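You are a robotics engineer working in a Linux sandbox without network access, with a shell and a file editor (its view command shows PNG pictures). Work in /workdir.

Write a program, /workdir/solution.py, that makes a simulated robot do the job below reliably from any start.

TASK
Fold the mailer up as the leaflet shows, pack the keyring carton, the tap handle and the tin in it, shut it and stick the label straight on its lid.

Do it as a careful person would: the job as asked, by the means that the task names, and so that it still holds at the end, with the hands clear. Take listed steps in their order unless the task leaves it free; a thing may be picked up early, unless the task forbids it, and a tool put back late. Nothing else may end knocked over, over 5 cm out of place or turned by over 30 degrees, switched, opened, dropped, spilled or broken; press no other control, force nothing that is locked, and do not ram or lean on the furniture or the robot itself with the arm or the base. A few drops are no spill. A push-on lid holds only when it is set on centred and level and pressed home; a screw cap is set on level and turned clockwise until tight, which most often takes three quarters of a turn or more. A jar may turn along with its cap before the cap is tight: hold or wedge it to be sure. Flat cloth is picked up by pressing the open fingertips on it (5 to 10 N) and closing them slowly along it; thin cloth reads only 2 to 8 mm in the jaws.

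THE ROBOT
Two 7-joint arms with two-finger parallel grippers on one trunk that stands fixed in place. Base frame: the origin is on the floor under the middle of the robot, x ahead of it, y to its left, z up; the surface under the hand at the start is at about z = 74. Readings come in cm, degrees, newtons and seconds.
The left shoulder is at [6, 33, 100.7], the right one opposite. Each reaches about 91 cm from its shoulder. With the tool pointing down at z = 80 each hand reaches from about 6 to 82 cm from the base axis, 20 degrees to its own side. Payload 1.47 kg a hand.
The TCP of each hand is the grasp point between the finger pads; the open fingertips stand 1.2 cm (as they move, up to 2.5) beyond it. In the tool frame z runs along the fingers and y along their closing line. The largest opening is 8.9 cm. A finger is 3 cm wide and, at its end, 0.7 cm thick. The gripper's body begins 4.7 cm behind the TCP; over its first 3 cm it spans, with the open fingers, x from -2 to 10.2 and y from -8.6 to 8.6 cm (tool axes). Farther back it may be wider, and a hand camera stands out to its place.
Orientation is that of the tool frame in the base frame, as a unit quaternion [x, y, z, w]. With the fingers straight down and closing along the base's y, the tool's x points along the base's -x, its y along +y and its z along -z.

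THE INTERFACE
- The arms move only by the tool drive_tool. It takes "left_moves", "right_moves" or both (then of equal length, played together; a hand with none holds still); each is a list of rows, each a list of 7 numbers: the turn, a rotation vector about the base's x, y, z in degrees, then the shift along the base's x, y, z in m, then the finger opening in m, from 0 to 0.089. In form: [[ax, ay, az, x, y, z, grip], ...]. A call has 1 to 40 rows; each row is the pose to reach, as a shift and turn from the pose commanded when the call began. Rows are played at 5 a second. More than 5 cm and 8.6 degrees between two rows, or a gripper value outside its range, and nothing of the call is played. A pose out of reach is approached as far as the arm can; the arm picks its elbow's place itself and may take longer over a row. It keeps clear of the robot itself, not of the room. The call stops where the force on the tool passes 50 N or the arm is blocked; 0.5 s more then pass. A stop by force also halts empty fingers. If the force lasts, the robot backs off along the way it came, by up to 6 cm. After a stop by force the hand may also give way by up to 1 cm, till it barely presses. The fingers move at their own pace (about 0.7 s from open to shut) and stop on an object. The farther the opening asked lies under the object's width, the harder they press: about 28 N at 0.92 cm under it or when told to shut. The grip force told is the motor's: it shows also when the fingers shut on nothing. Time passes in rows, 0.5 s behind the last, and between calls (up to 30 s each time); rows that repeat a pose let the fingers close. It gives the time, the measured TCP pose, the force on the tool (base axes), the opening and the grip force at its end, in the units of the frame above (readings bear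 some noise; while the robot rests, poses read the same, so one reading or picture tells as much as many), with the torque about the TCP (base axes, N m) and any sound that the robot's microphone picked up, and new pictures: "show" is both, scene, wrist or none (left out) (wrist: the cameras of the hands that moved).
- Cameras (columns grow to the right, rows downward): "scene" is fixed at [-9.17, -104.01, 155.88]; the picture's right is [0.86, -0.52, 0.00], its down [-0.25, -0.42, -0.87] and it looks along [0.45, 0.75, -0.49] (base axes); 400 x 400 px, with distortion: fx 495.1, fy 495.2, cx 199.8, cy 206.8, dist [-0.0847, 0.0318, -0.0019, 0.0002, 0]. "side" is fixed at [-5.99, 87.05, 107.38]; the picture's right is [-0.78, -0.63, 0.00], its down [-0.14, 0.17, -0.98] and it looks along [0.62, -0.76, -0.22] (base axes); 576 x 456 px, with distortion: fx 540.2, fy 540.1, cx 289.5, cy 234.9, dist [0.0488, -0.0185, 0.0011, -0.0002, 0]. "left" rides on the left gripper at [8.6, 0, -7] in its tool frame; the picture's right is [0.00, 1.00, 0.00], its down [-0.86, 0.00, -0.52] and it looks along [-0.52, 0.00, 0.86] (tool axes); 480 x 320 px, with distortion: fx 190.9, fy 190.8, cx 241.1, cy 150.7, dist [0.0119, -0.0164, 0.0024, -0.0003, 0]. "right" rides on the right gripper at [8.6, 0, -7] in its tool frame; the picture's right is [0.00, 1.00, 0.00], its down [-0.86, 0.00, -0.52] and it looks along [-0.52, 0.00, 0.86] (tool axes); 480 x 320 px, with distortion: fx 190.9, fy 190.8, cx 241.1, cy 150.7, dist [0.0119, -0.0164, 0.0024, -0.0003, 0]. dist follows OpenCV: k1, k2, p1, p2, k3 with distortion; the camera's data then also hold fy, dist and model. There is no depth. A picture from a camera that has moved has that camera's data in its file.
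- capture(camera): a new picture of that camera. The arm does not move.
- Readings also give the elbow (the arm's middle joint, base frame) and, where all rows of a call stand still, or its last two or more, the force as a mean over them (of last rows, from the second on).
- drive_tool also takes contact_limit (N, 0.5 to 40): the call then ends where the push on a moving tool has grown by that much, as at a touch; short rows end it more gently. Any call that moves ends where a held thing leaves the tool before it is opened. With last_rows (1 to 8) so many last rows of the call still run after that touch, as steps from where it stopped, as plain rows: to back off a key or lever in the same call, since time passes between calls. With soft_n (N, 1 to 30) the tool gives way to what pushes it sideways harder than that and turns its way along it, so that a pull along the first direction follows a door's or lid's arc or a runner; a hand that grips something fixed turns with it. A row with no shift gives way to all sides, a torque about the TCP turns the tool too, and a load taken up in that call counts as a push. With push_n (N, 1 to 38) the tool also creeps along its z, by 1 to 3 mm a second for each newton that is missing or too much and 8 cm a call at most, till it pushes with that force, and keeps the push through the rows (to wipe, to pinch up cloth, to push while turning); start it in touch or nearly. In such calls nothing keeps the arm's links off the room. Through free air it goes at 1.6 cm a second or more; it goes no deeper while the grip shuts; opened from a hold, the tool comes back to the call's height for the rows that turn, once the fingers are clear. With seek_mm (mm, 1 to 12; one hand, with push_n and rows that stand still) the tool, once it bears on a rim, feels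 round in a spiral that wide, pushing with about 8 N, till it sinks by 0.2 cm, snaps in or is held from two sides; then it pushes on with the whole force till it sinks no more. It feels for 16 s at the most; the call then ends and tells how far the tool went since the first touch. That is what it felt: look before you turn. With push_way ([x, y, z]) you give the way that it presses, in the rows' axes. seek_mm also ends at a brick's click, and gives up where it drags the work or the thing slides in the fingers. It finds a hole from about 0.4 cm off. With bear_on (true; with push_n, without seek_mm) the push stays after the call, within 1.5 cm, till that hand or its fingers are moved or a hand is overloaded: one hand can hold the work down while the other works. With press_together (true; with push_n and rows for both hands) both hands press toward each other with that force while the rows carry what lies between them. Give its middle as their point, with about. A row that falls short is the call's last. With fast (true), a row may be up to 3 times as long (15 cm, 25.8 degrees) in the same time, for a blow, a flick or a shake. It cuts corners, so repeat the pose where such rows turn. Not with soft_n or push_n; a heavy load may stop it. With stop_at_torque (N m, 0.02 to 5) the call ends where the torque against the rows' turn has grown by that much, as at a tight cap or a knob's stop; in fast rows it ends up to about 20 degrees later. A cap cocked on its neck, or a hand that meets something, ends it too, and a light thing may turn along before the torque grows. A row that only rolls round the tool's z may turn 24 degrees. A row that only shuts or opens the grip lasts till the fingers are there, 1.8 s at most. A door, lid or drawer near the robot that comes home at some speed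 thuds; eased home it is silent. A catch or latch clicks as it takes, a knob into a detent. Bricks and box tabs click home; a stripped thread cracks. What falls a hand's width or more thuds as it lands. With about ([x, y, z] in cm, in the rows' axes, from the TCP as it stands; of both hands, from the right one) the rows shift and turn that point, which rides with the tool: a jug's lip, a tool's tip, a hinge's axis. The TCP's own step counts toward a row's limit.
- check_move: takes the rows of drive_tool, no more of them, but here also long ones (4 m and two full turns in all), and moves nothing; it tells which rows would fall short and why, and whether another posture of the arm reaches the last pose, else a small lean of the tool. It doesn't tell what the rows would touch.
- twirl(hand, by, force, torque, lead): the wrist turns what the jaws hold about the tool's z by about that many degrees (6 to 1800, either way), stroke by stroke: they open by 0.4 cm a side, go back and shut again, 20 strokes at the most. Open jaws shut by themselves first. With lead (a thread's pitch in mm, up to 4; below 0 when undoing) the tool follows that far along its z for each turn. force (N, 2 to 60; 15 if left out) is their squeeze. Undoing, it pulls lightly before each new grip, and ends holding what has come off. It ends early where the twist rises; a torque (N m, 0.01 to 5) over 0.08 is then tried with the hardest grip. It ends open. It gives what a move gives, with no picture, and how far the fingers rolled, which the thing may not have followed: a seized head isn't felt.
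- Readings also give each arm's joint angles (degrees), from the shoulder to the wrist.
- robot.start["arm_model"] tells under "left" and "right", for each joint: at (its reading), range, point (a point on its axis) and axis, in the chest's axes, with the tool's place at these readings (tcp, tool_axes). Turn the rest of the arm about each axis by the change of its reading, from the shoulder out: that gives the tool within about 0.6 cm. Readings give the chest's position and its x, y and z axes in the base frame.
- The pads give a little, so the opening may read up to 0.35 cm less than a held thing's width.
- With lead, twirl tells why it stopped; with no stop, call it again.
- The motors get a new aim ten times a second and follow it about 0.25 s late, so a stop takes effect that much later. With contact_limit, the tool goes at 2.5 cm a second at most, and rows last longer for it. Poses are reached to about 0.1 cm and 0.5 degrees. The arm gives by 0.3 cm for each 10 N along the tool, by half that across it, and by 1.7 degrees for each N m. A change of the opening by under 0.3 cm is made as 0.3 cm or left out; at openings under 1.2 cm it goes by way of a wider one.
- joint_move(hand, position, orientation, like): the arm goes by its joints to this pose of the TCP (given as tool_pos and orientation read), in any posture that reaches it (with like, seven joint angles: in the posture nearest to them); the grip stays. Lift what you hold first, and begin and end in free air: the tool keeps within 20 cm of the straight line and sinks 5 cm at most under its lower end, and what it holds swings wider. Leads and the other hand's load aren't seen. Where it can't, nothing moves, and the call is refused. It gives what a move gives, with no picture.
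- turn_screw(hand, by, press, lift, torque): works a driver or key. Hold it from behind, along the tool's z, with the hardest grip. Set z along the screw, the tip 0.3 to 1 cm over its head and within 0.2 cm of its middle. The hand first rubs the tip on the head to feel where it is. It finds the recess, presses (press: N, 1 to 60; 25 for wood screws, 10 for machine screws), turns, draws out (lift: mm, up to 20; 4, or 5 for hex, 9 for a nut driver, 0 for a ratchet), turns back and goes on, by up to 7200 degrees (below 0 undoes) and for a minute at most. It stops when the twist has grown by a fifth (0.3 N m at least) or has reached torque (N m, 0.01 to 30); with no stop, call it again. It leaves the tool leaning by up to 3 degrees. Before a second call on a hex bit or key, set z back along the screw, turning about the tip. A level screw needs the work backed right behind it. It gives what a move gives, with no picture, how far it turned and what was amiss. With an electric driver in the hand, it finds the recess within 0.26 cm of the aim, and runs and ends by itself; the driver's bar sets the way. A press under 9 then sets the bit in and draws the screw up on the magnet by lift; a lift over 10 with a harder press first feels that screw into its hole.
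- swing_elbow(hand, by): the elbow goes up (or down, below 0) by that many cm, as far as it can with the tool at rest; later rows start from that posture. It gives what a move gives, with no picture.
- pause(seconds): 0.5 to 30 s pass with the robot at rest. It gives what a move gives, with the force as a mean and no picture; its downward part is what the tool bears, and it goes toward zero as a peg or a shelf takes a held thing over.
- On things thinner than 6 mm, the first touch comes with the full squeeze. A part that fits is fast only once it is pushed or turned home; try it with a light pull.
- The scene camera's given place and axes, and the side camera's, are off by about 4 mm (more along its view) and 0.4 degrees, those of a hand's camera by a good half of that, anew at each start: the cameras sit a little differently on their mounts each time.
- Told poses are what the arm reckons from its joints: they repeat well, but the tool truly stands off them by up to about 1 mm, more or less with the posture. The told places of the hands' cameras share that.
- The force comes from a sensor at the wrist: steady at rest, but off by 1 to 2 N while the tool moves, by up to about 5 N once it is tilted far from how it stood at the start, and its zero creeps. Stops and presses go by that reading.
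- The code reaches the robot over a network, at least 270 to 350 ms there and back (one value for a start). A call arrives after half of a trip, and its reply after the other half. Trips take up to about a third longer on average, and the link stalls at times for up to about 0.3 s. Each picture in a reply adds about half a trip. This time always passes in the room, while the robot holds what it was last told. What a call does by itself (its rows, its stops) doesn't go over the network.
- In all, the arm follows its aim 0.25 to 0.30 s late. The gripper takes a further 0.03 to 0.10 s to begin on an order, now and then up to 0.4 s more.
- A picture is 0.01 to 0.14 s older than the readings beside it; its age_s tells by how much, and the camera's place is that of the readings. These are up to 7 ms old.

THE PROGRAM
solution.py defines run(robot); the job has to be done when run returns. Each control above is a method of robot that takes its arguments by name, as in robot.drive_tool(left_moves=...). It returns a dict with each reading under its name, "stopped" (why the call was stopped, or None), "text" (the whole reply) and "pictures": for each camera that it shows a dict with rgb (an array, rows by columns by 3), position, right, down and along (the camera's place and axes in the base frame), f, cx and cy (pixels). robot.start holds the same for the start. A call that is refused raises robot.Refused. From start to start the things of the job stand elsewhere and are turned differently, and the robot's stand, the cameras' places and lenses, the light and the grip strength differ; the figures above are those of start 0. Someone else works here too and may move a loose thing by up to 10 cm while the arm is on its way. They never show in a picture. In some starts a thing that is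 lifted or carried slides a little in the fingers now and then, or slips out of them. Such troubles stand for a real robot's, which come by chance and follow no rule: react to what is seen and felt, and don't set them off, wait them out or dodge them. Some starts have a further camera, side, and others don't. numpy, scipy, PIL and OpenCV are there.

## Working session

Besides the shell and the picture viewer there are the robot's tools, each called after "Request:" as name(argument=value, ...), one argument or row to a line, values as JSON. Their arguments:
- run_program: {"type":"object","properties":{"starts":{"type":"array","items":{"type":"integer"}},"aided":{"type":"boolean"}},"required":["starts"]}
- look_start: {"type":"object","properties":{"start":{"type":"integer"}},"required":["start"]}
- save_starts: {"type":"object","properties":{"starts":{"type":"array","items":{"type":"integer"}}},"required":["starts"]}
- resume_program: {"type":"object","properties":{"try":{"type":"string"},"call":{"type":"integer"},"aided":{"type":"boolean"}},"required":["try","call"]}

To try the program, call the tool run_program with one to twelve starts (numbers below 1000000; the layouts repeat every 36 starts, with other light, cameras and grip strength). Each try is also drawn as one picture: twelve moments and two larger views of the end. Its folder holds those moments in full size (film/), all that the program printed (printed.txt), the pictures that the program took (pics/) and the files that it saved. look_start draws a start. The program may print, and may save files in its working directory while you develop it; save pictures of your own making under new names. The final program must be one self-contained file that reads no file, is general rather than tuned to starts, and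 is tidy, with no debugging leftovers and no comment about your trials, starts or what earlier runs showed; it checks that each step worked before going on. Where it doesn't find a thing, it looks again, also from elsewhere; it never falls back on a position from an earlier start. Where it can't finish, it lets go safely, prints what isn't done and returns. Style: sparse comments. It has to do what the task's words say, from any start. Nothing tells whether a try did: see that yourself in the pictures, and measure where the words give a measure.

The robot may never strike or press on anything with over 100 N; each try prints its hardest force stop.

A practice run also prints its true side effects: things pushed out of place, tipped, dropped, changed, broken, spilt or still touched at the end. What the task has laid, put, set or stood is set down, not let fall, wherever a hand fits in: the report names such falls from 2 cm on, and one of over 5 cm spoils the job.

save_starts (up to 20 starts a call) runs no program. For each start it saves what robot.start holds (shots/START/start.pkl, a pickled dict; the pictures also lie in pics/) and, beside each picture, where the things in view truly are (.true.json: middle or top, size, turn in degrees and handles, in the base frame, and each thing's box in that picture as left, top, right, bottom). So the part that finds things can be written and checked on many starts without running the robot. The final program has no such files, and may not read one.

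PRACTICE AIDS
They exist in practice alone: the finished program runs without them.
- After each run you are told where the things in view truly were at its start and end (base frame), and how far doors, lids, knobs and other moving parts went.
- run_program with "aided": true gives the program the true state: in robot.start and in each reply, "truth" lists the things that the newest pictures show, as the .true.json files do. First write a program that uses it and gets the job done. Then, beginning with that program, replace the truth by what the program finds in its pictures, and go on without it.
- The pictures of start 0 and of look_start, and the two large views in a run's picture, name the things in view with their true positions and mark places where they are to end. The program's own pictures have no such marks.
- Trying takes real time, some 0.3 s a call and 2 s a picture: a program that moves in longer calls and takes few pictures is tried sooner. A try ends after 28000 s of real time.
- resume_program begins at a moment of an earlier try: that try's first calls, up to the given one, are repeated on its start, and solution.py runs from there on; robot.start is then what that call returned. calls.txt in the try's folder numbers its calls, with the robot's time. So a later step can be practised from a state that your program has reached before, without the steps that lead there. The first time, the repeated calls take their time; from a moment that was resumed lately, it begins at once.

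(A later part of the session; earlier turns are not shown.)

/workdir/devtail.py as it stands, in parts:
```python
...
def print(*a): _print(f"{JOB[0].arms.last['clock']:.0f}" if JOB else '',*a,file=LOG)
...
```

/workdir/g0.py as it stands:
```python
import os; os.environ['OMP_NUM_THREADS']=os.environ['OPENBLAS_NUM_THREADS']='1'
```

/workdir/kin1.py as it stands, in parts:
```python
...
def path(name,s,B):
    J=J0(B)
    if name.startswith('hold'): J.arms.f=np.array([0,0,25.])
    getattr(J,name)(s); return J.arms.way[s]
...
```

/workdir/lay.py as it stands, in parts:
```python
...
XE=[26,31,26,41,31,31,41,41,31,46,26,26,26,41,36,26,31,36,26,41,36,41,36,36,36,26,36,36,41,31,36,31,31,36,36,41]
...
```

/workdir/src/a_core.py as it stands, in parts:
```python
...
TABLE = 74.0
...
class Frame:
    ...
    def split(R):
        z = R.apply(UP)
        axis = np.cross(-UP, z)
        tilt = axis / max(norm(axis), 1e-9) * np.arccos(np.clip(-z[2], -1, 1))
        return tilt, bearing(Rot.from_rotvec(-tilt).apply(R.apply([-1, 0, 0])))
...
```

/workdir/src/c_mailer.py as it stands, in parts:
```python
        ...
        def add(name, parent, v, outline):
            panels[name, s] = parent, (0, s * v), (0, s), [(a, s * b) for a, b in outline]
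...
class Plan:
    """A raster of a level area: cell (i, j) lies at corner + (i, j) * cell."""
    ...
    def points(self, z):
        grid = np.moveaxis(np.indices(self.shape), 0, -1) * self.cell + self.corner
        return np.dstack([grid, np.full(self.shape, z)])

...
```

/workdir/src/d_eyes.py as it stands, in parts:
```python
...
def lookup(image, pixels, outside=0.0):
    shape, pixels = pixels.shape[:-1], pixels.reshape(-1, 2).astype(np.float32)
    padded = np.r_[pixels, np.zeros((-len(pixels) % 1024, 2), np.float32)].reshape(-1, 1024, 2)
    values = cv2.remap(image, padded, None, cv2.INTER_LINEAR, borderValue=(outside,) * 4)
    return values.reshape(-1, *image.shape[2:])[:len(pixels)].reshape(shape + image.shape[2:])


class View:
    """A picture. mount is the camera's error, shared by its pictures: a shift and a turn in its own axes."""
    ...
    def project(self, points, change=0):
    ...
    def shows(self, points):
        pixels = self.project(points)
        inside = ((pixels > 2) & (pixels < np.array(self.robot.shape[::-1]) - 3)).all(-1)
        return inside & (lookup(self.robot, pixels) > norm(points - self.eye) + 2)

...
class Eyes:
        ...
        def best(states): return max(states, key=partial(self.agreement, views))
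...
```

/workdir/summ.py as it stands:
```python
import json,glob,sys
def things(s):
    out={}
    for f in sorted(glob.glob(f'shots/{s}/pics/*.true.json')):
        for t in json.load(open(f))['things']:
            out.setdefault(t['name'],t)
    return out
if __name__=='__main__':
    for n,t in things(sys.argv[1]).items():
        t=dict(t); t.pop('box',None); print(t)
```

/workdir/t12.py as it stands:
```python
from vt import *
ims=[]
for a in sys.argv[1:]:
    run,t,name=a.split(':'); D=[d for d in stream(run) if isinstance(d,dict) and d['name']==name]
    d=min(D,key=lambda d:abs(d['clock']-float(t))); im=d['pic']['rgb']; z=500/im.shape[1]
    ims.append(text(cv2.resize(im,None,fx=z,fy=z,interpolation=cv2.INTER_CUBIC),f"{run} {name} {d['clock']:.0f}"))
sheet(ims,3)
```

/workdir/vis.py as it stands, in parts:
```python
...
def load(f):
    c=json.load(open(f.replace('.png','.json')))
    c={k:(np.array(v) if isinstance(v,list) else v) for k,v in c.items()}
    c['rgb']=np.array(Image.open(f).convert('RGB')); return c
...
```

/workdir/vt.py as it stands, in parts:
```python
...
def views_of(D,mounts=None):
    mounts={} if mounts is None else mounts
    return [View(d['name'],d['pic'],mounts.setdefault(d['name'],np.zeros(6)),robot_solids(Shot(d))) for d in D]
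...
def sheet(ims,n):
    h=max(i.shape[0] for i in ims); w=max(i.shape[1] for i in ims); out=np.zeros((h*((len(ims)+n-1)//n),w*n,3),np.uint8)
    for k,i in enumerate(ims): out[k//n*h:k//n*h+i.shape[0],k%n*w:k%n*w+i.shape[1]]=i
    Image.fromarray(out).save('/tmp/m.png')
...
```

```bash
cd /workdir; cat runs/068_start9/log.txt | awk '($1+0<330 || $1+0>880)' | grep -v "joint_move \(left\|right\) $" | cut -c1-170 | grep -v "slide [LR]" | head -120
```

```text
12 BLANK [68.9, 0.7, 199.7] err [0.0, 0.2, -0.3]
12   label 1.35 @60.4,-31.6,18 off -0.2,0.2,4
12   label 1.28 @60.4,-31.2,12 off -0.2,0.6,-2
12   find_item keyring carton 0.84 @74.8,39.0,99 off -0.1,-0.1,0
12   find_item keyring carton 0.60 @75.6,37.4,18 off 0.7,-1.7,-81
12   find_item tin 0.90 @55.6,34.6,0 off -0.1,0.4,0
12   find_item tin 0.38 @75.2,37.0,0 off 19.5,2.8,0
12   find_item tap handle 0.81 @56.0,22.2,45 off 0.3,0.3,-4
12   find_item tap handle 0.61 @56.0,21.8,45 off 0.3,-0.1,-4
12 GOAL [50.0, 12.0, 5.0] 1 room 10 edge 46.0
12 DRAG keyring carton [67.0, 40.5]
22   find_item keyring carton 0.87 @75.0,39.2,99 off 0.1,0.1,0
22   fit_item keyring carton @75.0,39.1,100 off 0.1,0.0,1 0.59
22 DRAG keyring carton [65.5, 43.5]
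45   find_item keyring carton 0.90 @66.0,43.5,90 off 0.1,0.2,-5
45   fit_item keyring carton @66.0,43.4,93 off 0.1,0.1,-2 0.46
45 DRAG tin [56.5, 45.0]
48   find_item tin 0.95 @55.9,34.6,0 off 0.1,0.4,0
48   fit_item tin @55.8,34.4,0 off 0.1,0.2,0 0.85
48 DRAG tin [56.5, 45.0]
73   find_item tin 0.96 @56.5,45.0,0 off 0.0,0.4,0
73   fit_item tin @56.6,44.8,0 off 0.1,0.2,0 0.85
73 DRAG tap handle [53.5, 52.5]
77   find_item tap handle 0.85 @56.0,22.2,45 off 0.3,0.3,-4
77   fit_item tap handle @55.8,21.9,49 off 0.1,0.0,-0 0.96
77 DRAG tap handle [53.5, 54.0]
107   find_item tap handle 0.74 @53.8,54.0,45 off 0.2,0.2,-4
107   fit_item tap handle @53.5,53.9,49 off 0.0,0.1,-0 0.89
118   swing left -2 
158 BLANK [65.8, 8.7, 245.4] err [0.0, 0.0, 0.4]
206 BLANK [60.7, 13.5, 287.2] err [-0.0, 0.1, 0.0]
255 BLANK [56.2, 15.7, 325.2] err [-0.0, 0.1, 0.2]
300 BLANK [49.8, 12.3, 9.2] err [-0.0, 0.0, 0.2]
886   pick_up L 0,0,0 0,0,0 0,0,1g4.9 0,0,-1g4.9
886   fit_item keyring carton @50.3,39.9,4 off 0.2,-0.1,-1 0.97
891   bring L 0,0,0g4.9
902   stow L 0,0,0g4.9 0,0,0g4.9 0,0,0g4.9 0,0,0 0,0,0
905 LOOK @52.7,12.2,5 q0.92
910   find_item tin 0.45 @49.9,55.8,0 off 0.1,0.5,0
913   find_item tin 0.53 @49.9,55.6,0 off 0.1,0.3,0
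916   find_item tin 0.25 @42.4,19.6,0 off -7.4,-35.7,0
919   find_item tin 0.33 @98.0,18.8,0 off 48.2,-36.5,0
921   find_item tin 0.46 @50.0,55.4,0 off 0.2,0.1,0
923   find_item tin 0.36 @82.0,69.0,0 off 32.2,13.7,0
929   find_item tin 0.31 @43.2,4.4,0 off -6.6,-50.9,0
931   find_item tin 0.35 @97.6,18.8,0 off 47.8,-36.5,0
935   find_item tin 0.45 @49.9,55.8,0 off 0.1,0.5,0
937   find_item tin 0.52 @49.9,55.6,0 off 0.1,0.3,0
940   find_item tin 0.25 @42.0,19.6,0 off -7.8,-35.7,0
943   find_item tin 0.31 @98.0,18.8,0 off 48.2,-36.5,0
946   find_item tin 0.46 @50.0,55.4,0 off 0.2,0.1,0
948   find_item tin 0.37 @82.0,69.0,0 off 32.2,13.7,0
951   find_item tin 0.32 @43.2,4.0,0 off -6.6,-51.3,0
953   find_item tin 0.35 @97.6,18.8,0 off 47.8,-36.5,0
956   find_item tin 0.46 @49.9,55.8,0 off 0.1,0.5,0
959   find_item tin 0.52 @49.9,55.6,0 off 0.1,0.3,0
962   find_item tin 0.25 @42.0,19.6,0 off -7.8,-35.7,0
964   find_item tin 0.31 @98.0,18.8,0 off 48.2,-36.5,0
968   find_item tin 0.46 @50.0,55.4,0 off 0.2,0.1,0
970   find_item tin 0.36 @82.0,69.0,0 off 32.2,13.7,0
974   find_item tin 0.32 @43.2,4.4,0 off -6.6,-50.9,0
976   find_item tin 0.34 @97.6,18.8,0 off 47.8,-36.5,0
984 Stopped, because the tin wasn't found. Not done: packing, shutting the lid, labelling.
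```

```bash
cd /workdir; sed -n 125,378p src/d_eyes.py | sed -n '/^LABEL, LABEL_Z/,$p' | grep -v "^$" | sed -n 1,60p; grep -n "def \|^class " src/d_eyes.py; python3 t12.py 068_start9:910:left 068_start9:913:left 068_start9:880:left 068_start9:921:left
```

```text
LABEL, LABEL_Z = rectangle(-2.2, 2.2, -4.45, 4.45), TABLE + 7.55
FEEDER = rectangle(0.2, 12, -6, 6)
HUES = np.array([[1, 0, 1 / 3], [-1, 1, 1 / 3], [0, -1, 1 / 3]])
def around(point, radius, cell): return Plan(point[:2] - radius, (2 * radius, 2 * radius), cell)
def placed(outline, frame): return frame.at(np.c_[outline, np.zeros(len(outline))])[:, :2]
def match(plan, layers, yaws, z):
    """The frame at which the sum over the layers (image, outlines, from gap, to gap) of the image's mean in that band is highest."""
    best = -np.inf, None
    radius = plan.cell * np.ceil(max(norm(np.concatenate(outlines)).max() + far for _, outlines, _, far in layers) / plan.cell + 1)
    patch = Plan((-radius, -radius), (2 * radius + 1e-6,) * 2, plan.cell)
    for yaw in yaws:
        score = 0
        for image, outlines, near, far in layers:
            gaps = patch.gaps([placed(outline, Frame((0, 0), yaw)) for outline in outlines])
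            band = ((gaps > near) & (gaps <= far)).astype(np.float32)
            score = score + cv2.filter2D(image.astype(np.float32), -1, band / band.sum(), borderType=cv2.BORDER_REPLICATE)
        if score.max() > best[0]:
            best = score.max(), Frame(plan.corner + plan.cell * np.array(np.unravel_index(score.argmax(), score.shape)), yaw, z)
    return best
def whiteness(view):
    white = cv2.morphologyEx(view.rgb.min(2), cv2.MORPH_CLOSE, np.ones((5, 5)))
    return white, np.ones_like(white)
class Eyes:
    def __init__(self, arms):
        self.arms, self.mailer, self.mounts = arms, Mailer(), {}
        self.fixed = [name for name in arms.robot.start['pictures'] if name not in HAND.values()]
    def take(self, name):
        picture = self.arms.robot.capture(camera=name)['pictures'][name]
        return View(name, picture, self.mounts.setdefault(name, np.zeros(6)), robot_solids(self.arms))
    def search(self, views, state, span, yaws):
        """The mailer's state with the place and yaw, among those near, at which its outline has green within and none without."""
        steps = np.arange(-span, span + 0.1, 1.2)
        shifts = np.array([(x, y, 0) for x in steps for y in steps])
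        best = -np.inf, state
        for yaw in yaws:
            trial, score = np.r_[state[:2], yaw, state[3:]], np.zeros(len(shifts))
            for view in views:
                keep = np.flatnonzero(self.mailer.telling(trial, view.eye)[0])[::3]
                points, _, outward = (part[keep] for part in self.mailer.edges(trial, view.eye))
                inner, outer = (lookup(view.green, view.project(points + gap * outward + shifts[:, None])) for gap in (-1.1, 1.1))
                score += (inner - outer).sum(1)
            if score.max() > best[0]:
                best = score.max(), trial + np.pad(shifts[score.argmax()], (0, len(state) - 3))
        return best[1]
    def fit(self, views, state, spread, reaches=(1.2, 0.8, 0.5, 0.3, 0.3), calibrate=False):
        return refine(views, self.mailer.edges, lambda *at: np.any(self.mailer.telling(*at), 0),
                      lambda view: (view.tint, view.green), state, spread, reaches, calibrate)
    def agreement(self, views, state):
        """How well a state explains the green in the views, and the brown cut edges on it; about in cm2."""
        faces, score = self.mailer.faces(state), 0
        for view in views:
            mask = view.silhouette(faces)
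            score += cv2.mean(view.votes, mask)[0] * cv2.countNonZero(mask) * view.scale
            points = self.mailer.edges(state, view.eye)[0]
            points = points[self.mailer.telling(state, view.eye)[1] & view.shows(points)]
            score += np.sum(lookup(view.cuts, view.project(points)) - 0.3) if len(points) else 0
        return score
    def quality(self, views, state):
        """How much greener the views are just within the state's silhouette than just outside it; 1 at best."""
        faces, bands = self.mailer.faces(state), ([0], [0])
4:def block(x, y, z): return np.array([(a, b, c) for a in x for b in y for c in z], float)
7:def hand_solids(opening):
19:def robot_solids(arms):
32:def lookup(image, pixels, outside=0.0):
39:class View:
42:    def __init__(self, name, picture, mount, solids):
61:    def project(self, points, change=0):
72:    def silhouette(self, faces):
78:    def shows(self, points):
83:    def across(self, points, along, outward):
90:    def steps(self, image, inside, pixels, normal, reach):
103:def refine(views, edges, chosen, contrast, start, spread, reaches, calibrate=False):
141:class Item:
163:def around(point, radius, cell): return Plan(point[:2] - radius, (2 * radius, 2 * radius), cell)
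164:def placed(outline, frame): return frame.at(np.c_[outline, np.zeros(len(outline))])[:, :2]
167:def match(plan, layers, yaws, z):
183:def whiteness(view):
188:class Eyes:
189:    def __init__(self, arms):
193:    def take(self, name):
197:    def search(self, views, state, span, yaws):
213:    def fit(self, views, state, spread, reaches=(1.2, 0.8, 0.5, 0.3, 0.3), calibrate=False):
217:    def agreement(self, views, state):
228:    def quality(self, views, state):
238:    def scan(self, views, state, before, names):
248:    def track(self, views, before, expected):
255:        def best(states): return max(states, key=partial(self.agreement, views))
256:        def fitted(state): return self.fit(views, state, doubt, (1.5, 1, 0.6, 0.4, 0.3))[0]
265:    def green_map(self, views, plan):
271:    def find_blank(self, views):
283:    def table_edge(self, views):
294:    def table_colour(self, view, edge):
303:    def unlike_table(self, view, points, edge, cell):
313:        def smooth(image): return cv2.GaussianBlur(image, (0, 0), 4 / cell)
316:    def find_item(self, item, view, plan, edge, state, label):
329:    def fit_item(self, item, view, frame, reach=1):
333:        def edges(state, eye):
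349:    def find_leaflet(self, view, plan, known):
354:    def find_label(self, view, plan, edge):
369:    def fit_label(self, view, frame, reaches=(1, 0.7, 0.4, 0.25, 0.25)):
373:        def edges(state, _):
```

View /tmp/m.png

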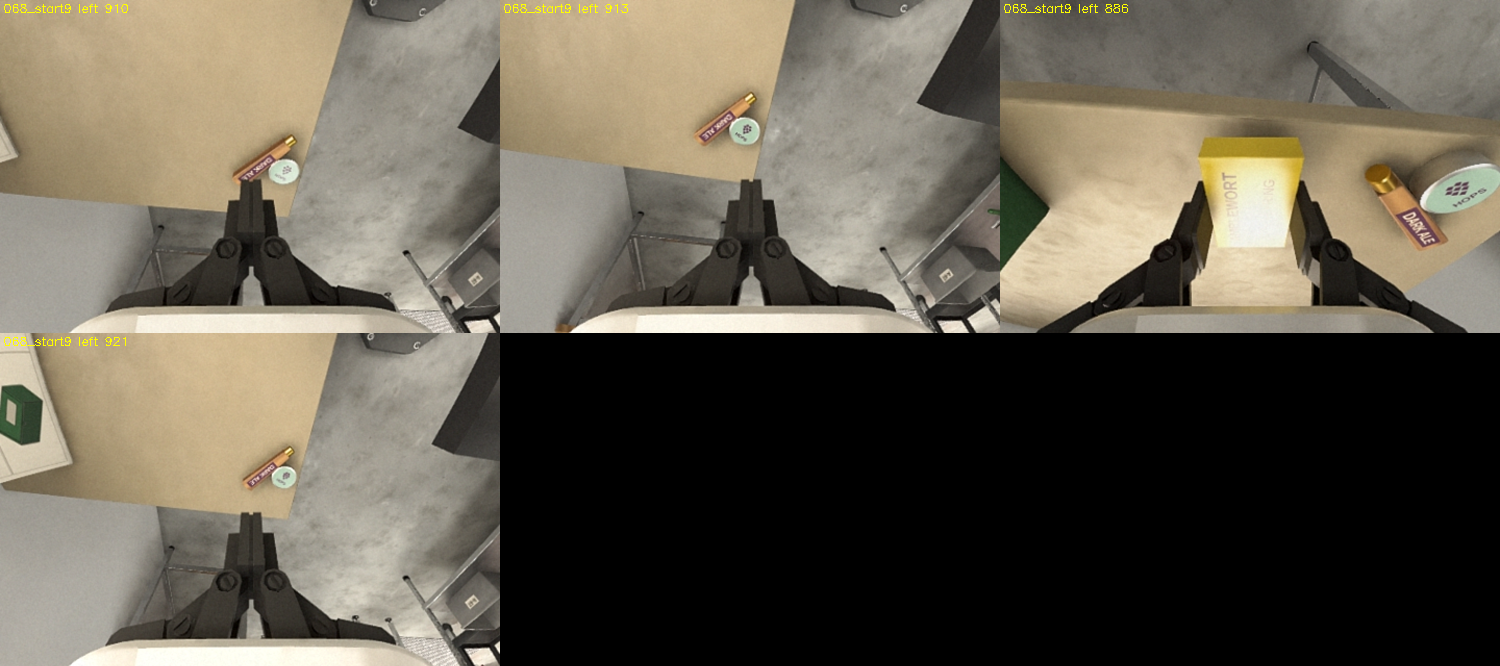

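```bash
cd /workdir; cat runs/068_start9/log.txt | awk '($1+0>835 && $1+0<890)' | cut -c1-170; sed -n 138,157p src/d_eyes.py; sed -n 283,378p src/d_eyes.py; python3 t12.py 068_start9:107:left 068_start9:158:left 068_start9:206:left 068_start9:255:left 068_start9:300:left 068_start9:870:left
```

```text
839   roll_side L 0,1,0 1,0,2 -1,0,1 0,0,2
848   close_side L 0,3,3 0,1,6g2.1 0,4,5g0.9 0,1,0
853   seat_side L 0,0,0 -8,4,23* 0,1,0
855 LOOK @52.8,12.2,5 q0.84 err 0.3,0.0,0.1 BW=93(90)
868   find_item keyring carton 0.89 @66.0,43.6,90 off 0.1,0.3,-5
868   fit_item keyring carton @65.9,43.4,93 off 0.0,0.1,-2 0.53
886   pick_up L 0,0,0 0,0,0 0,0,1g4.9 0,0,-1g4.9
886   fit_item keyring carton @50.3,39.9,4 off 0.2,-0.1,-1 0.97


@dataclass(eq=False)
class Item:
    name: str
    outline: list
    width: float
    squeeze: float
    thick: float
    period: int  # the turn after which it looks the same
    hue: tuple
    pitch: int  # of the hand that holds it
    u: float  # its place and turn in the box
    turn: int


CARTON = Item('keyring carton', rectangle(-4.25, 4.25, -2.5, 2.5), 5.0, 1, 1.7, 180, (0, 3, 1.5), 8, 0.45, 0)
TIN = Item('tin', [2.7 * ray(a) for a in range(0, 360, 15)], 5.4, 1, 1.8, 0, (-6, -3, 0), 8, -0.3, 0)
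HANDLE = Item('tap handle', mirrored([(-6.45, 0.85), (-4.3, 0.85), (-4.3, 1.05), (6.45, 1.45)]), 2.6, 1.6, 1.8, 360, (8, 0, 0), 0, -0.5, 90)
ITEMS = CARTON, TIN, HANDLE
    def table_edge(self, views):
        """The x at which the warm colour of the table begins."""
        plan, rise = Plan((15, -45), (45, 90), 0.25), 0
        points = plan.points(TABLE)
        for view in views:
            pixels = view.project(points)
            r, _, b = np.moveaxis(lookup(view.rgb, pixels), -1, 0)
            warm, clear = (r - b) / (r + b + 30), view.shows(points) & (lookup(view.green, pixels) < 0.1)
            rise = rise + (np.clip(warm[4:] - warm[:-4], -0.08, 0.08) * (clear[4:] & clear[:-4])).sum(1)
        return plan.corner[0] + plan.cell * (2 + np.convolve(rise, np.ones(3), 'same').argmax())

    def table_colour(self, view, edge):
        points = Plan((edge + 2, -55), (38, 110), 1.0).points(TABLE)
        pixels = view.project(points[view.shows(points)])
        colours = np.log(lookup(view.rgb, pixels[lookup(view.green, pixels) < 0.1]) + 10)
        if len(colours) < 50:
            return None
        warmth = colours[:, 0] - colours[:, 2]
        return np.median(colours[np.abs(warmth - np.percentile(warmth, 75)) < 0.1], 0)

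    def unlike_table(self, view, points, edge, cell):
        """How each point's colour differs from that of the table about it: in two hues and in brightness."""
        colour = self.table_colour(view, edge)
        if colour is None:
            return np.zeros(points.shape), np.zeros(points.shape[:2], bool)
        shown = view.shows(points)
        seen = lookup(view.rgb, view.project(points))
        glare = 8 * np.maximum(seen[..., 1:2] - 247, 0)
        off = (np.log(seen + glare + 10) - colour) @ HUES
        plain = (shown & (norm(off[..., :2] * [1.5, 1]) < 0.1) & (np.abs(off[..., 2]) < 0.6)).astype(float)
        def smooth(image): return cv2.GaussianBlur(image, (0, 0), 4 / cell)
        return off - smooth(off * plain[..., None]) / (smooth(plain)[..., None] + 0.01), shown

    def find_item(self, item, view, plan, edge, state, label):
        """(score, frame) of the place in the plan that looks most like the item."""
        points = plan.points(TABLE + 1.1)
        off, shown = self.unlike_table(view, points, edge, plan.cell)
        odd = np.clip(np.maximum(norm(off[..., :2] * [1.5, 1]) / 0.12, np.maximum(off[..., 2] / 0.14, -off[..., 2] / 0.5)) - 0.4, 0, 1)
        hue = np.clip(off @ item.hue, 0, 1)
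        card = np.isfinite(self.mailer.depths(state, view.eye, points[::2, ::2].reshape(-1, 3)).min(1))
        card = cv2.resize(card.reshape(points[::2, ::2].shape[:2]).astype(np.uint8), plan.shape[::-1]) > 0
        odd[card & (lookup(view.green, view.project(points)) > 0.2)] = 0
        shown &= norm(points[..., :2] - label.at([5, 0, 0])[:2]) > 13
        layers = [(np.where(shown, odd * (0.6 + 0.4 * hue), 0.3), [item.outline], -9, 0), (-np.where(shown, odd, 0.3), [item.outline], 0.4, 1.7)]
        return match(plan, layers, np.arange(0, item.period or 1, 9), TABLE)

    def fit_item(self, item, view, frame, reach=1):
        """The item's frame, fitted to its silhouette, and the share of that which was found."""
        flat, outward = rim(item.outline, 0.35)

        def edges(state, eye):
            F = Frame(state[:2], state[2], frame.o[2])
            points, out = F.at(np.c_[flat, np.zeros(len(flat))]), F.R.apply(np.c_[outward, np.zeros(len(flat))])
            high = np.sum((eye - points) * out, 1) < 0
            return points + np.where(high, item.thick, 0)[:, None] * UP, np.cross(UP, out), out
        start = np.r_[frame.o[:2], frame.yaw]
        points, _, out = edges(start, view.eye)
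        ring = (points + 1.2 * out)[view.shows(points + 1.2 * out)]
        if len(ring) < 10:
            return frame, 0
        logs = np.log(view.rgb + 10)
        off = (logs - np.median(lookup(logs, view.project(ring)), 0)) @ HUES
        odd = np.minimum(np.maximum(norm(off[..., :2] * [1.5, 1]) / 0.12, off[..., 2] / 0.2), 2).astype(np.float32)
        state, _, found = refine([view], edges, lambda *_: True, lambda _: (25 * odd, odd), start, np.array([1.5, 1.5, 15 * bool(item.period)]), (reach, 0.7, 0.5, 0.3, 0.3))
        return Frame(state[:2], state[2], frame.o[2]), found

    def find_leaflet(self, view, plan, known):
        """The distance from the leaflet, which shows by the green of its pictures."""
        green = self.green_map([view], plan) & (plan.gaps(known) > 2.5)
        return plan.distances(cv2.morphologyEx(green.astype(np.uint8), cv2.MORPH_OPEN, np.ones((4, 4))) > 0) - 4

    def find_label(self, view, plan, edge):
        """(score, frame) of the label, white at the front of its dark grey feeder."""
        points = plan.points(LABEL_Z)
        colour = self.table_colour(view, edge)
        if colour is None:
            return -np.inf, None
        below = view.eye + (points - view.eye) * (view.eye[2] - TABLE) / (view.eye[2] - LABEL_Z)
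        pixels = view.project(points)
        shown = view.shows(points) & (below[..., 0] > edge - 1) & (lookup(view.green, pixels) < 0.3)
        r, _, b = np.moveaxis(np.log(lookup(view.rgb, pixels) + 10) - colour, -1, 0)
        dark = np.clip(-r / 0.4, 0, 1) * np.clip((b - r) / 0.15, 0, 1) * shown
        white = np.clip((np.log(lookup(whiteness(view)[0], pixels) + 10) - colour[2]) / 0.3, 0, 1) * shown
        layers = [(dark, [rectangle(2.8, 12, -6, 6)], -9, 0), (0.5 * white - 0.7 * dark * (1 - white), [LABEL], -9, 0), (-0.5 * dark, [FEEDER], 0.5, 3)]
        return match(plan, layers, range(-72, 73, 6), LABEL_Z)

    def fit_label(self, view, frame, reaches=(1, 0.7, 0.4, 0.25, 0.25)):
        """The label's frame, fitted to its edges, and the share of them that was found."""
        flat, outward = rim(LABEL, 0.3)
        keep = (flat[:, 0] < -0.6) | (flat[:, 0] > 1.1)
        def edges(state, _):
            F = Frame(state[:2], state[2], frame.o[2])
            out = F.R.apply(np.c_[outward, np.zeros(len(flat))])
            return F.at(np.c_[flat, np.zeros(len(flat))]), np.cross(UP, out), out
        state, _, found = refine([view], edges, lambda *_: keep, whiteness, np.r_[frame.o[:2], frame.yaw], np.array([1.5, 1.5, 10]), reaches)
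        return Frame(state[:2], state[2], frame.o[2]), found
```

View /tmp/m.png

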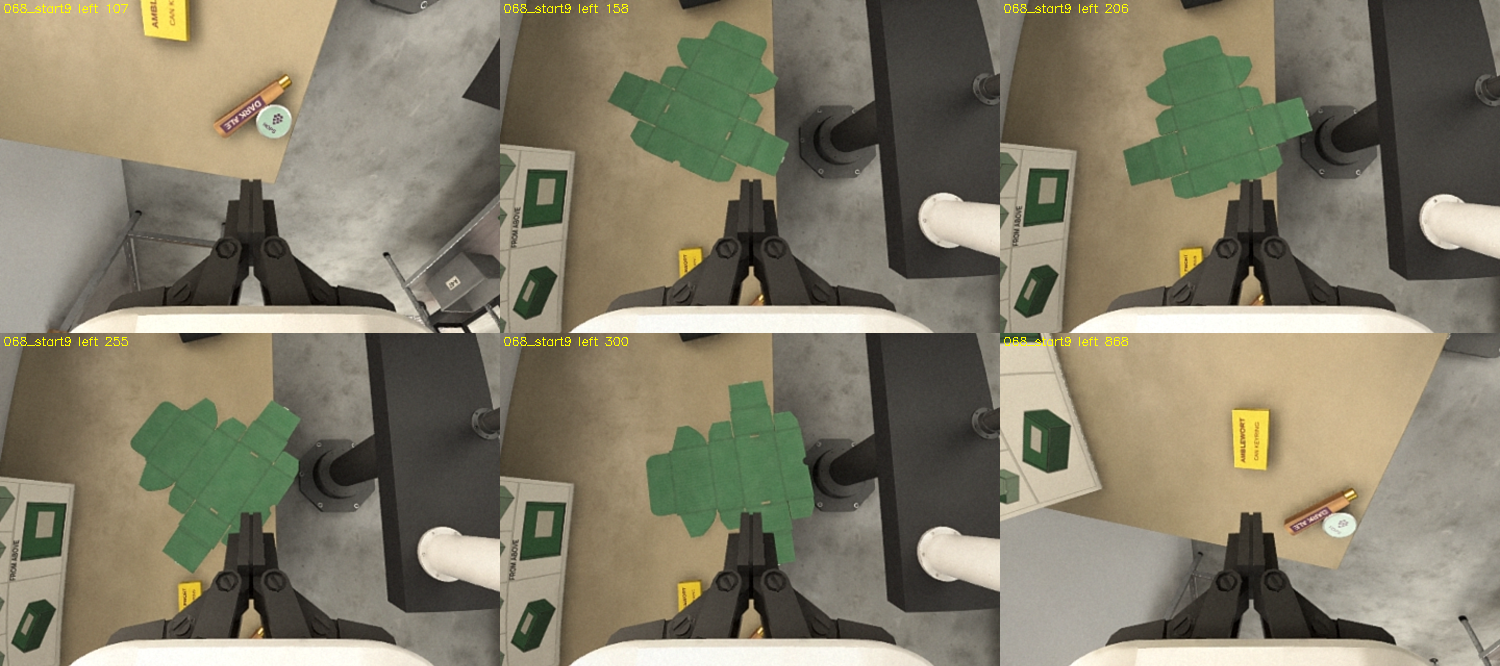

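```bash
cd /workdir; cat t15.py; cat fake2.py; cat ed.py
```

```text
from fake2 import *
B,I,L,xe=layout(9); R=Fake(9); j=Job(R); lay=Layout(j.arms,xe,L,t5.leaflet(9,B,I))
items={CARTON:Frame((66.1,46.3),99),TIN:Frame((54.8,52.4),0),HANDLE:Frame((56.3,45),31)}
now=np.array([51.2,16.2,4.5]); goal=np.array([51,16.5,5.])
for k in range(6):
    d=lay.next_drag(now,goal,1,lay.route(now,goal,items),items)
    if not d: break
    print(d[0].name,d[1]); items[d[0]]=Frame(d[1],items[d[0]].yaw)
import g0
from lay import *
import g_job
from g_job import *
import t5
class Fake:
    class Refused(Exception): pass
    def __init__(f,start):
        f.start=pickle.load(open(f'/workdir/shots/{start}/start.pkl','rb')); r=f.start
        f.ch={s:Chain(s,r['arm_model'][HAND[s]],r['chest position']) for s in HAND}
        f.q={s:np.array([r[HAND[s]+'_joint angles']],float) for s in HAND}
        f.p={s:(np.array(r[HAND[s]+'_tool_pos'],float),Rot.from_quat(r[HAND[s]+'_orientation']),8.9) for s in HAND}
        f.t=0; f.bad={}; f.jm=0; f.near={}
    def reply(f):
        r={'stopped':None,'text':'heard: click','clock':f.t,'pictures':{}}
        for s,h in HAND.items():
            r.update({h+'_tool_pos':f.p[s][0],h+'_orientation':f.p[s][1].as_quat(),h+'_opening':np.nan,h+'_ft_force':[np.nan]*3,h+'_joint angles':f.q[s][0]})
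        return r
    def who(f):
        fr=sys._getframe(3); names=[]
        while fr: names.append(fr.f_code.co_name); fr=fr.f_back
        names=[n for n in names if n not in('go','send','together','prepare','attempt','held_work','pry','press','<lambda>','drive_tool')]
        return '<'.join(names[:3] if names[0] in('travel',) else names[:1])
    def put(f,s,pose):
        c=f.ch[s]; room=c.follow(f.q[s],[pose])[0]; q0=f.q[s][0]; f.q[s],ok,P,SQ=c.reach(f.q[s],pose); f.p[s]=pose; q=f.q[s][0]; P=P[0]
        if room<0: 
            m={**{f'j{i+1}':min(q[i]-c.limits[i,0],c.limits[i,1]-q[i]) for i in range(7)},'reach':90 if ok[0] else -90,'str':q[3]-30,'bent':2*(168-q[3]),'sing':110*np.sqrt(np.linalg.eigvalsh(SQ)[0,0])-3,'fast':35-np.abs(q-q0).max(),'ez':2*(P[3,2]-92),'ey':2*(s*P[3,1]-12),'wz':4*(P[5,2]-84.5)}
            k=f.who()+'LR'[s<0]; f.bad[k]=min(f.bad.get(k,(99,)),(round(room),min(m,key=m.get)))
    def drive_tool(f,left_moves=None,right_moves=None,push_n=None,push_way=None,**kw):
        for s,w in ((1,left_moves),(-1,right_moves)):
          P=f.p[s]
          for r in w or []:
            extra=np.array(push_way)*0.8 if push_n and not push_way[2] else 0
            f.put(s,(P[0]+np.array(r[3:6])*100+extra,Rot.from_rotvec(np.radians(r[:3]))*P[1],r[6]*100))
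        f.t+=0.9+0.2*len(left_moves or right_moves)
        return f.reply()
    def joint_move(f,hand,position,orientation,like):
        s=1 if hand=='left' else -1; pose=(np.array(position),Rot.from_quat(orientation),f.p[s][2])
        f.q[s]=f.ch[s].reach(np.array([like],float),pose,60)[0]; f.p[s]=pose; f.t+=3; f.jm+=1
        return f.reply()
def sim(st):
    B,I,L,xe=layout(st); R=Fake(st); t0=time.time()
    class J(Job):
        def survey(j):
            for s in HAND: j.travel(s,[(np.array([52,24*s,TABLE+38]),tool(s,0,90),0)]); j.go_home(s)
            j.state=np.r_[B.o[:2],B.yaw,np.zeros(16)]; j.items=dict(I); j.label=L; j.edge=xe
            for c in [*j.arms.chains.values(),*R.ch.values()]: c.feeder=L.at([4.5,0,0])[:2]
            return Layout(j.arms,xe,L,t5.leaflet(st,B,I))
        def seek(j,item): j.travel(1,[overhead(1,j.items[item].o)])
        def seek_label(j): j.travel(-1,[overhead(-1,j.label.o)])
        def find_blank(j): pass
        def slide(j,poses,z,spots,*a):
            Job.slide(j,poses,z,spots,*a)
            if len(spots)==2 and z<76:
                p=poses[0]+0.7*(poses[-1]-poses[0]); j.state[:3]=*carried([(-PIVOT,0)],p)[0],p[2]; out.append('S')
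        def slid(j,item,turn): return 0,0
        def work_place(j,l): r=Job.work_place(j,l); out.append(f'{r[0].round().tolist()}{r[1]}r{r[2]:.0f}'.replace('.0','').replace(' ','')); return r
        def label_on_lid(j): return True
        def label_grasp(j): r=Job.label_grasp(j); out.append(r); return r
        def look(j,e=None):
            for c,a in (e or {}).items(): j.state[3+CREASES.index(c)]=a
    out=[]; g_job.Job=J; g_job.print=lambda *a: None if a[0].startswith('The mailer is') else out.append(a); run(R); g_job.Job=Job
    print(st,f'T{R.t:.0f} jm{R.jm} cpu{time.time()-t0:.0f}',*out,R.bad,flush=True)
if __name__=='__main__':
    for st in map(int,sys.argv[1:]): sim(st)
def sub(f,a,b,n=1):
    f=f if '.' in f else __import__('glob').glob(f'/workdir/src/{f}_*.py')[0]
    t=open(f).read(); assert t.count(a)>=1,('missing',a[:70]); assert n==0 or t.count(a)==n,('count',t.count(a),a[:70]); open(f,'w').write(t.replace(a,b))
def redef(f,name,new):
    import re
    f=f if '.' in f else __import__('glob').glob(f'/workdir/src/{f}_*.py')[0]
    t=open(f).read(); ind=re.match(r' *',new.lstrip('\n')).group(0)
    m=list(re.finditer(rf'^{ind}def {name}\(',t,re.M)); assert len(m)>=1,name; a=m[0].start()
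    e=re.search(rf'\n+(?= {{0,{len(ind)}}}\S)|\n*\Z',t[a+5:]); b=a+5+e.start()
    open(f,'w').write(t[:a]+new.strip('\n')+t[b:])
```

```bash
cd /workdir; cat > /tmp/a.py <<'E'
from fake2 import *
ims=[]
for st in range(36):
    r=pickle.load(open(f'/workdir/shots/{st}/start.pkl','rb'))
    plan=Plan((20,-80),(105,160),0.7); pts=plan.points(TABLE); best=None
    for name in ('side','scene'):
        if name in r['pictures']:
            v=View(name,r['pictures'][name],np.zeros(6),[]); 
            if best is None or v.eye[1]>best.eye[1]: best=v
    im=lookup(best.rgb,best.project(pts)).astype(np.uint8)[::-1,::-1].copy()
    for y in (-60,0,60): cv2.line(im,(int((80-y)/0.7),0),(int((80-y)/0.7),200),(255,0,0),1)
    cv2.putText(im,str(st),(2,12),0,0.45,(255,255,0),1); ims.append(im)
m=np.vstack([np.hstack(ims[k:k+6]) for k in range(0,36,6)]); cv2.imwrite('/tmp/m.png',m[...,::-1])
E
python3 /tmp/a.py
```

```text
(no output)
```

View /tmp/m.png

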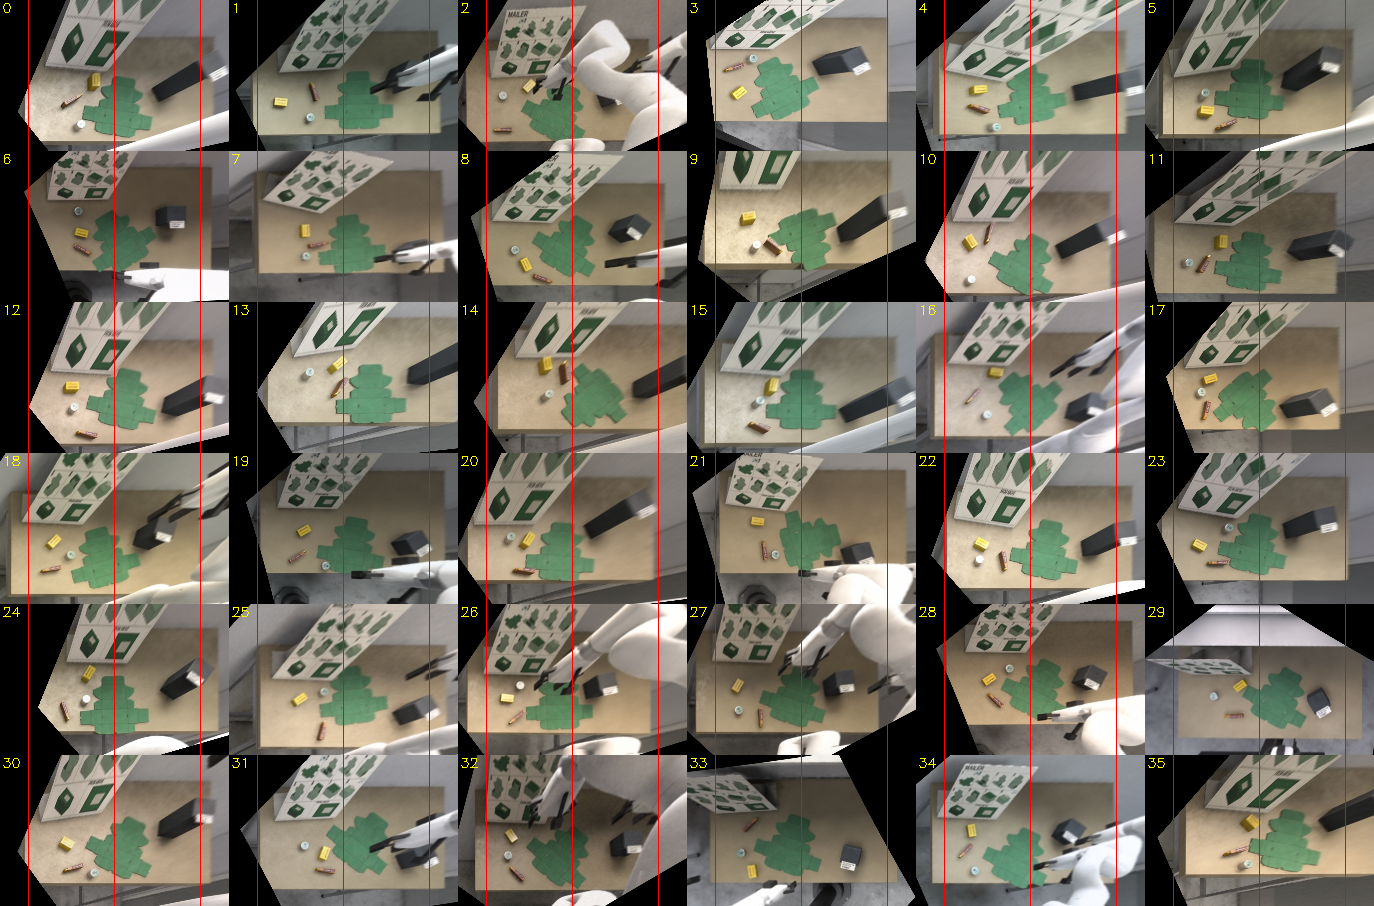

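```bash
cd /workdir; cp -r src keep/v068; cat vt.py | head -40; cat t14.py | head -30; cat lay.py; grep -n "def leaflet" -A12 t5.py; grep -n "table_edge" -r --include=*.py . | grep -v "^./runs\|^./keep\|^./old\|solution.py"
```

```text
import sys,pickle,time,json,glob
sys.path.insert(0,'/workdir/src')
from d_eyes import *
from b_arms import *
from PIL import Image
np.set_printoptions(precision=2,suppress=True,linewidth=170)
ST0=pickle.load(open('/workdir/shots/0/start.pkl','rb'))
class Shot(Arms):
    def __init__(A,d):
        A.d=d; A.chains={s:Chain(s,ST0['arm_model'][HAND[s]],ST0['chest position']) for s in HAND}
    def pose(A,s): return A.d['pose'][s][0],Rot.from_quat(A.d['pose'][s][1])
    def opening(A,s): return A.d['pose'][s][2]
    def joints(A,s): return np.reshape(A.d['q'][s],(1,7))
def views_of(D,mounts=None):
    mounts={} if mounts is None else mounts
    return [View(d['name'],d['pic'],mounts.setdefault(d['name'],np.zeros(6)),robot_solids(Shot(d))) for d in D]
def start_shots(s):
    r=pickle.load(open(f'/workdir/shots/{s}/start.pkl','rb'))
    return [dict(name=n,pic=p,q={s:r[h+'_joint angles'] for s,h in HAND.items()},pose={s:(np.array(r[h+'_tool_pos']),r[h+'_orientation'],r[h+'_opening']) for s,h in HAND.items()}) for n,p in r['pictures'].items()]
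M=Mailer()
def draw(v,state=None,z=2,crop=None):
    im=np.clip(v.rgb,0,255).astype(np.uint8); im[v.robot<900]=im[v.robot<900]*0.7+[60,0,0]
    im=cv2.resize(im,None,fx=z,fy=z,interpolation=cv2.INTER_CUBIC)
    if state is not None:
        P=M.edges(state,v.eye)[0]; o,c=M.telling(state,v.eye); k=v.shows(P); px=(v.project(P)+0.5)*z-0.5
        for m,col in ((o&k,(255,0,255)),(c&k,(255,255,0))):
            for p in px[m]: cv2.circle(im,tuple(np.round(p*4).astype(int)),4,col,-1,shift=2)
    return im
def sheet(ims,n):
    h=max(i.shape[0] for i in ims); w=max(i.shape[1] for i in ims); out=np.zeros((h*((len(ims)+n-1)//n),w*n,3),np.uint8)
    for k,i in enumerate(ims): out[k//n*h:k//n*h+i.shape[0],k%n*w:k%n*w+i.shape[1]]=i
    Image.fromarray(out).save('/tmp/m.png')
def stream(run):
    f=open(f'/workdir/runs/{run}/shots.pkl','rb'); out=[]
    while True:
        try: out.append(pickle.load(f))
        except EOFError: return out
def looks(run):
    out,D=[],[]
    for d in stream(run):
from vt import *
class Ar: 
    class robot: start={'pictures':{}}
E_=Eyes(Ar)
def mounts_at(run,clock):
    f=open(f'/workdir/runs/{run}/jobs.pkl','rb'); d=None
    while True:
        try: e=pickle.load(f)
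        except EOFError: break
        if d is None or e['clock']<=clock+1: d=e
    return d['mounts']
if __name__=='__main__':
  for st in (0,1,3,7,24,30,35):
    run=f'060_start{st}'
    for D,before,exp,true,known,got in looks(run):
        if 'flap' in exp and abs(got[SLOT['flap']]-true[SLOT['flap']])>20:
            V=views_of([d for d in D if d['name'] in('left','right')][-2:],mounts_at(run,D[-1]['clock']))
            s=got.copy(); out=[]
            for a in range(0,126,10): s[SLOT['flap']]=a; out.append(E_.agreement(V,s))
            print(st,round(true[SLOT['flap']]),np.round(np.array(out)-max(out)).astype(int))
from vt import *
from summ import things
XE=[26,31,26,41,31,31,41,41,31,46,26,26,26,41,36,26,31,36,26,41,36,41,36,36,36,26,36,36,41,31,36,31,31,36,36,41]
poses=pickle.load(open('/workdir/poses.pkl','rb'))
def layout(s):
    T=things(s); t=T['label']
    lab=Frame(t['centre'],t['yaw']+90 if abs(wrap(t['yaw']+90))<90 else t['yaw']-90,LABEL_Z)
    return Frame(*poses[s]),{it:Frame(T[it.name]['centre'],T[it.name]['yaw']) for it in ITEMS},lab,XE[s]
K=2.2
def px(p): return np.round(np.c_[(62-np.array(p)[:,1])*K,(105-np.array(p)[:,0])*K]).astype(np.int32)
def canvas(s):
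    B,I,L,xe=layout(s); im=np.full((int(90*K),int(122*K),3),40,np.uint8)
    cv2.fillPoly(im,[px([(xe,-70),(xe,70),(xe+71,70),(xe+71,-70)])],(150,125,95))
    for p in PANELS.values(): cv2.fillPoly(im,[px(placed(p[3],B))],(40,120,60))
    for it,F in I.items(): cv2.fillPoly(im,[px(placed(it.outline,F))],{CARTON:(255,220,0),TIN:(220,220,255),HANDLE:(120,40,0)}[it])
    cv2.fillPoly(im,[px(placed(FEEDER,L))],(20,20,20)); cv2.fillPoly(im,[px(placed(LABEL,L))],(255,255,255))
    cv2.circle(im,tuple(px([(47,0)])[0]),2,(255,0,0),-1)
    cv2.putText(im,str(s),(4,16),0,0.55,(255,255,255),2); im[:,-1]=0; im[-1]=0
    return im
if __name__=='__main__': sheet([canvas(s) for s in range(36)],6)
12:def leaflet(s,B,I):
13-    v=[v for v in views_of(start_shots(s)) if v.name=='left'][0]
14-    pts=ROOM.points(TABLE); g=(lookup(v.green,v.project(pts))>0.6)
15-    g&=ROOM.gaps([placed(o,B) for o in BLANK]+[placed(it.outline,F) for it,F in I.items()])>2.5
16-    g&=pts[...,0]>XE[s]+30
17-    g=cv2.morphologyEx(g.astype(np.uint8),cv2.MORPH_OPEN,np.ones((3,3)))>0
18-    return ROOM.distances(g)-4
19-def plan(s,verbose=True):
20-    B,I,L,xe=layout(s); t0=time.time(); lf=leaflet(s,B,I); Y=Layout(A,xe,L,lf); now=np.r_[B.o[:2],B.yaw]
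21-    goal,lead=Y.work_place(now,I); r=Y.route(now,goal,I); im=canvas(s); drags=[]
22-    for p in ROOM.points(0)[np.abs(lf)<0.3]: im[tuple(np.clip(px([p])[0][::-1],0,[im.shape[0]-1,im.shape[1]-1]))]=(255,255,255)
23-    for k in range(7):
24-        m=Y.next_drag(now,goal,lead,r,I)
./src/g_job.py:128:            self.state, self.edge = E.find_blank([E.take('scene')] + views), E.table_edge(views)
./src/d_eyes.py:283:    def table_edge(self, views):
./t4.py:12:    xe=E.table_edge(V); print('edge',xe,XE[s],end=' ')
```

```bash
cd /workdir; cat > t20.py <<'E'
from t14 import *
import os
def rise(views,points):
    rise=0
    for view in views:
        pixels=view.project(points)
        r,_,b=np.moveaxis(lookup(view.rgb,pixels),-1,0)
        warm,clear=(r-b)/(r+b+30),view.shows(points)&(lookup(view.green,pixels)<0.1)
        rise=rise+(np.clip(warm[4:]-warm[:-4],-0.08,0.08)*(clear[4:]&clear[:-4])).sum(1)
    return np.convolve(rise,np.ones(3),'same')
from lay import XE
seen=set(); ims=[]
for run in sorted(glob.glob('runs/06*_start*'))[::-1]:
    st=int(run.split('start')[1])
    if st in seen or not os.path.exists(run+'/shots.pkl'): continue
    f=open(run+'/shots.pkl','rb'); D=[]
    try:
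        for k in range(5): D.append(pickle.load(f))
    except EOFError: continue
    D=[d for d in D if isinstance(d,dict) and d['name'] in('left','right') and d['clock']<40][:4]
    if len(D)<4: continue
    seen.add(st); V=views_of(D); xe=XE[st%36]
    P=Plan((xe+1,45),(25,35),0.25).points(TABLE).transpose(1,0,2)[::-1]
    r=rise(V,P); k=r.argmax(); r2=r.copy(); r2[max(k-10,0):k+10]=0
    print(st,P[k+2,0,1],round(r[k],1),round(r2.max(),1),end=' | ')
    pl=Plan((20,20),(70,65),0.4); im=lookup(V[0].rgb,V[0].project(pl.points(TABLE))).astype(np.uint8)[::-1,::-1].copy()
    x=int((85-P[k+2,0,1])/0.4); cv2.line(im,(x,0),(x,30),(255,0,0),1); cv2.putText(im,str(st),(2,12),0,0.45,(255,255,0),1); ims.append(im)
sheet(ims,8)
E
python3 t20.py
```

```text
9 68.25 5.1 0.8 | 26 51.25 3.5 2.2 | 25 57.75 11.7 0.6 | 23 48.5 3.5 2.5 | 22 58.25 5.7 0.2 | 21 58.5 4.9 0.4 | 20 72.0 0.5 0.4 | 2 73.25 5.6 2.1 | 18 73.25 7.5 2.1 | 17 72.75 1.0 0.2 | 16 67.75 5.5 0.2 | 13 52.75 8.9 0.2 | 8 63.25 5.9 0.4 | 6 63.5 2.7 0.3 | 5 68.5 5.9 4.2 | 4 62.25 6.8 0.9 | 19 58.0 5.6 0.4 | 15 68.0 8.1 0.4 | 12 62.75 10.1 0.6 | 11 73.5 8.1 2.2 | 10 73.0 7.3 0.2 | 7 57.75 6.4 0.3 | 35 53.5 9.3 0.4 | 30 62.5 3.6 0.2 | 3 50.0 3.7 2.7 | 24 58.0 6.7 0.1 | 14 52.5 9.3 0.2 | 1 63.0 9.6 0.3 | 0 62.75 12.2 0.7 | 
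```

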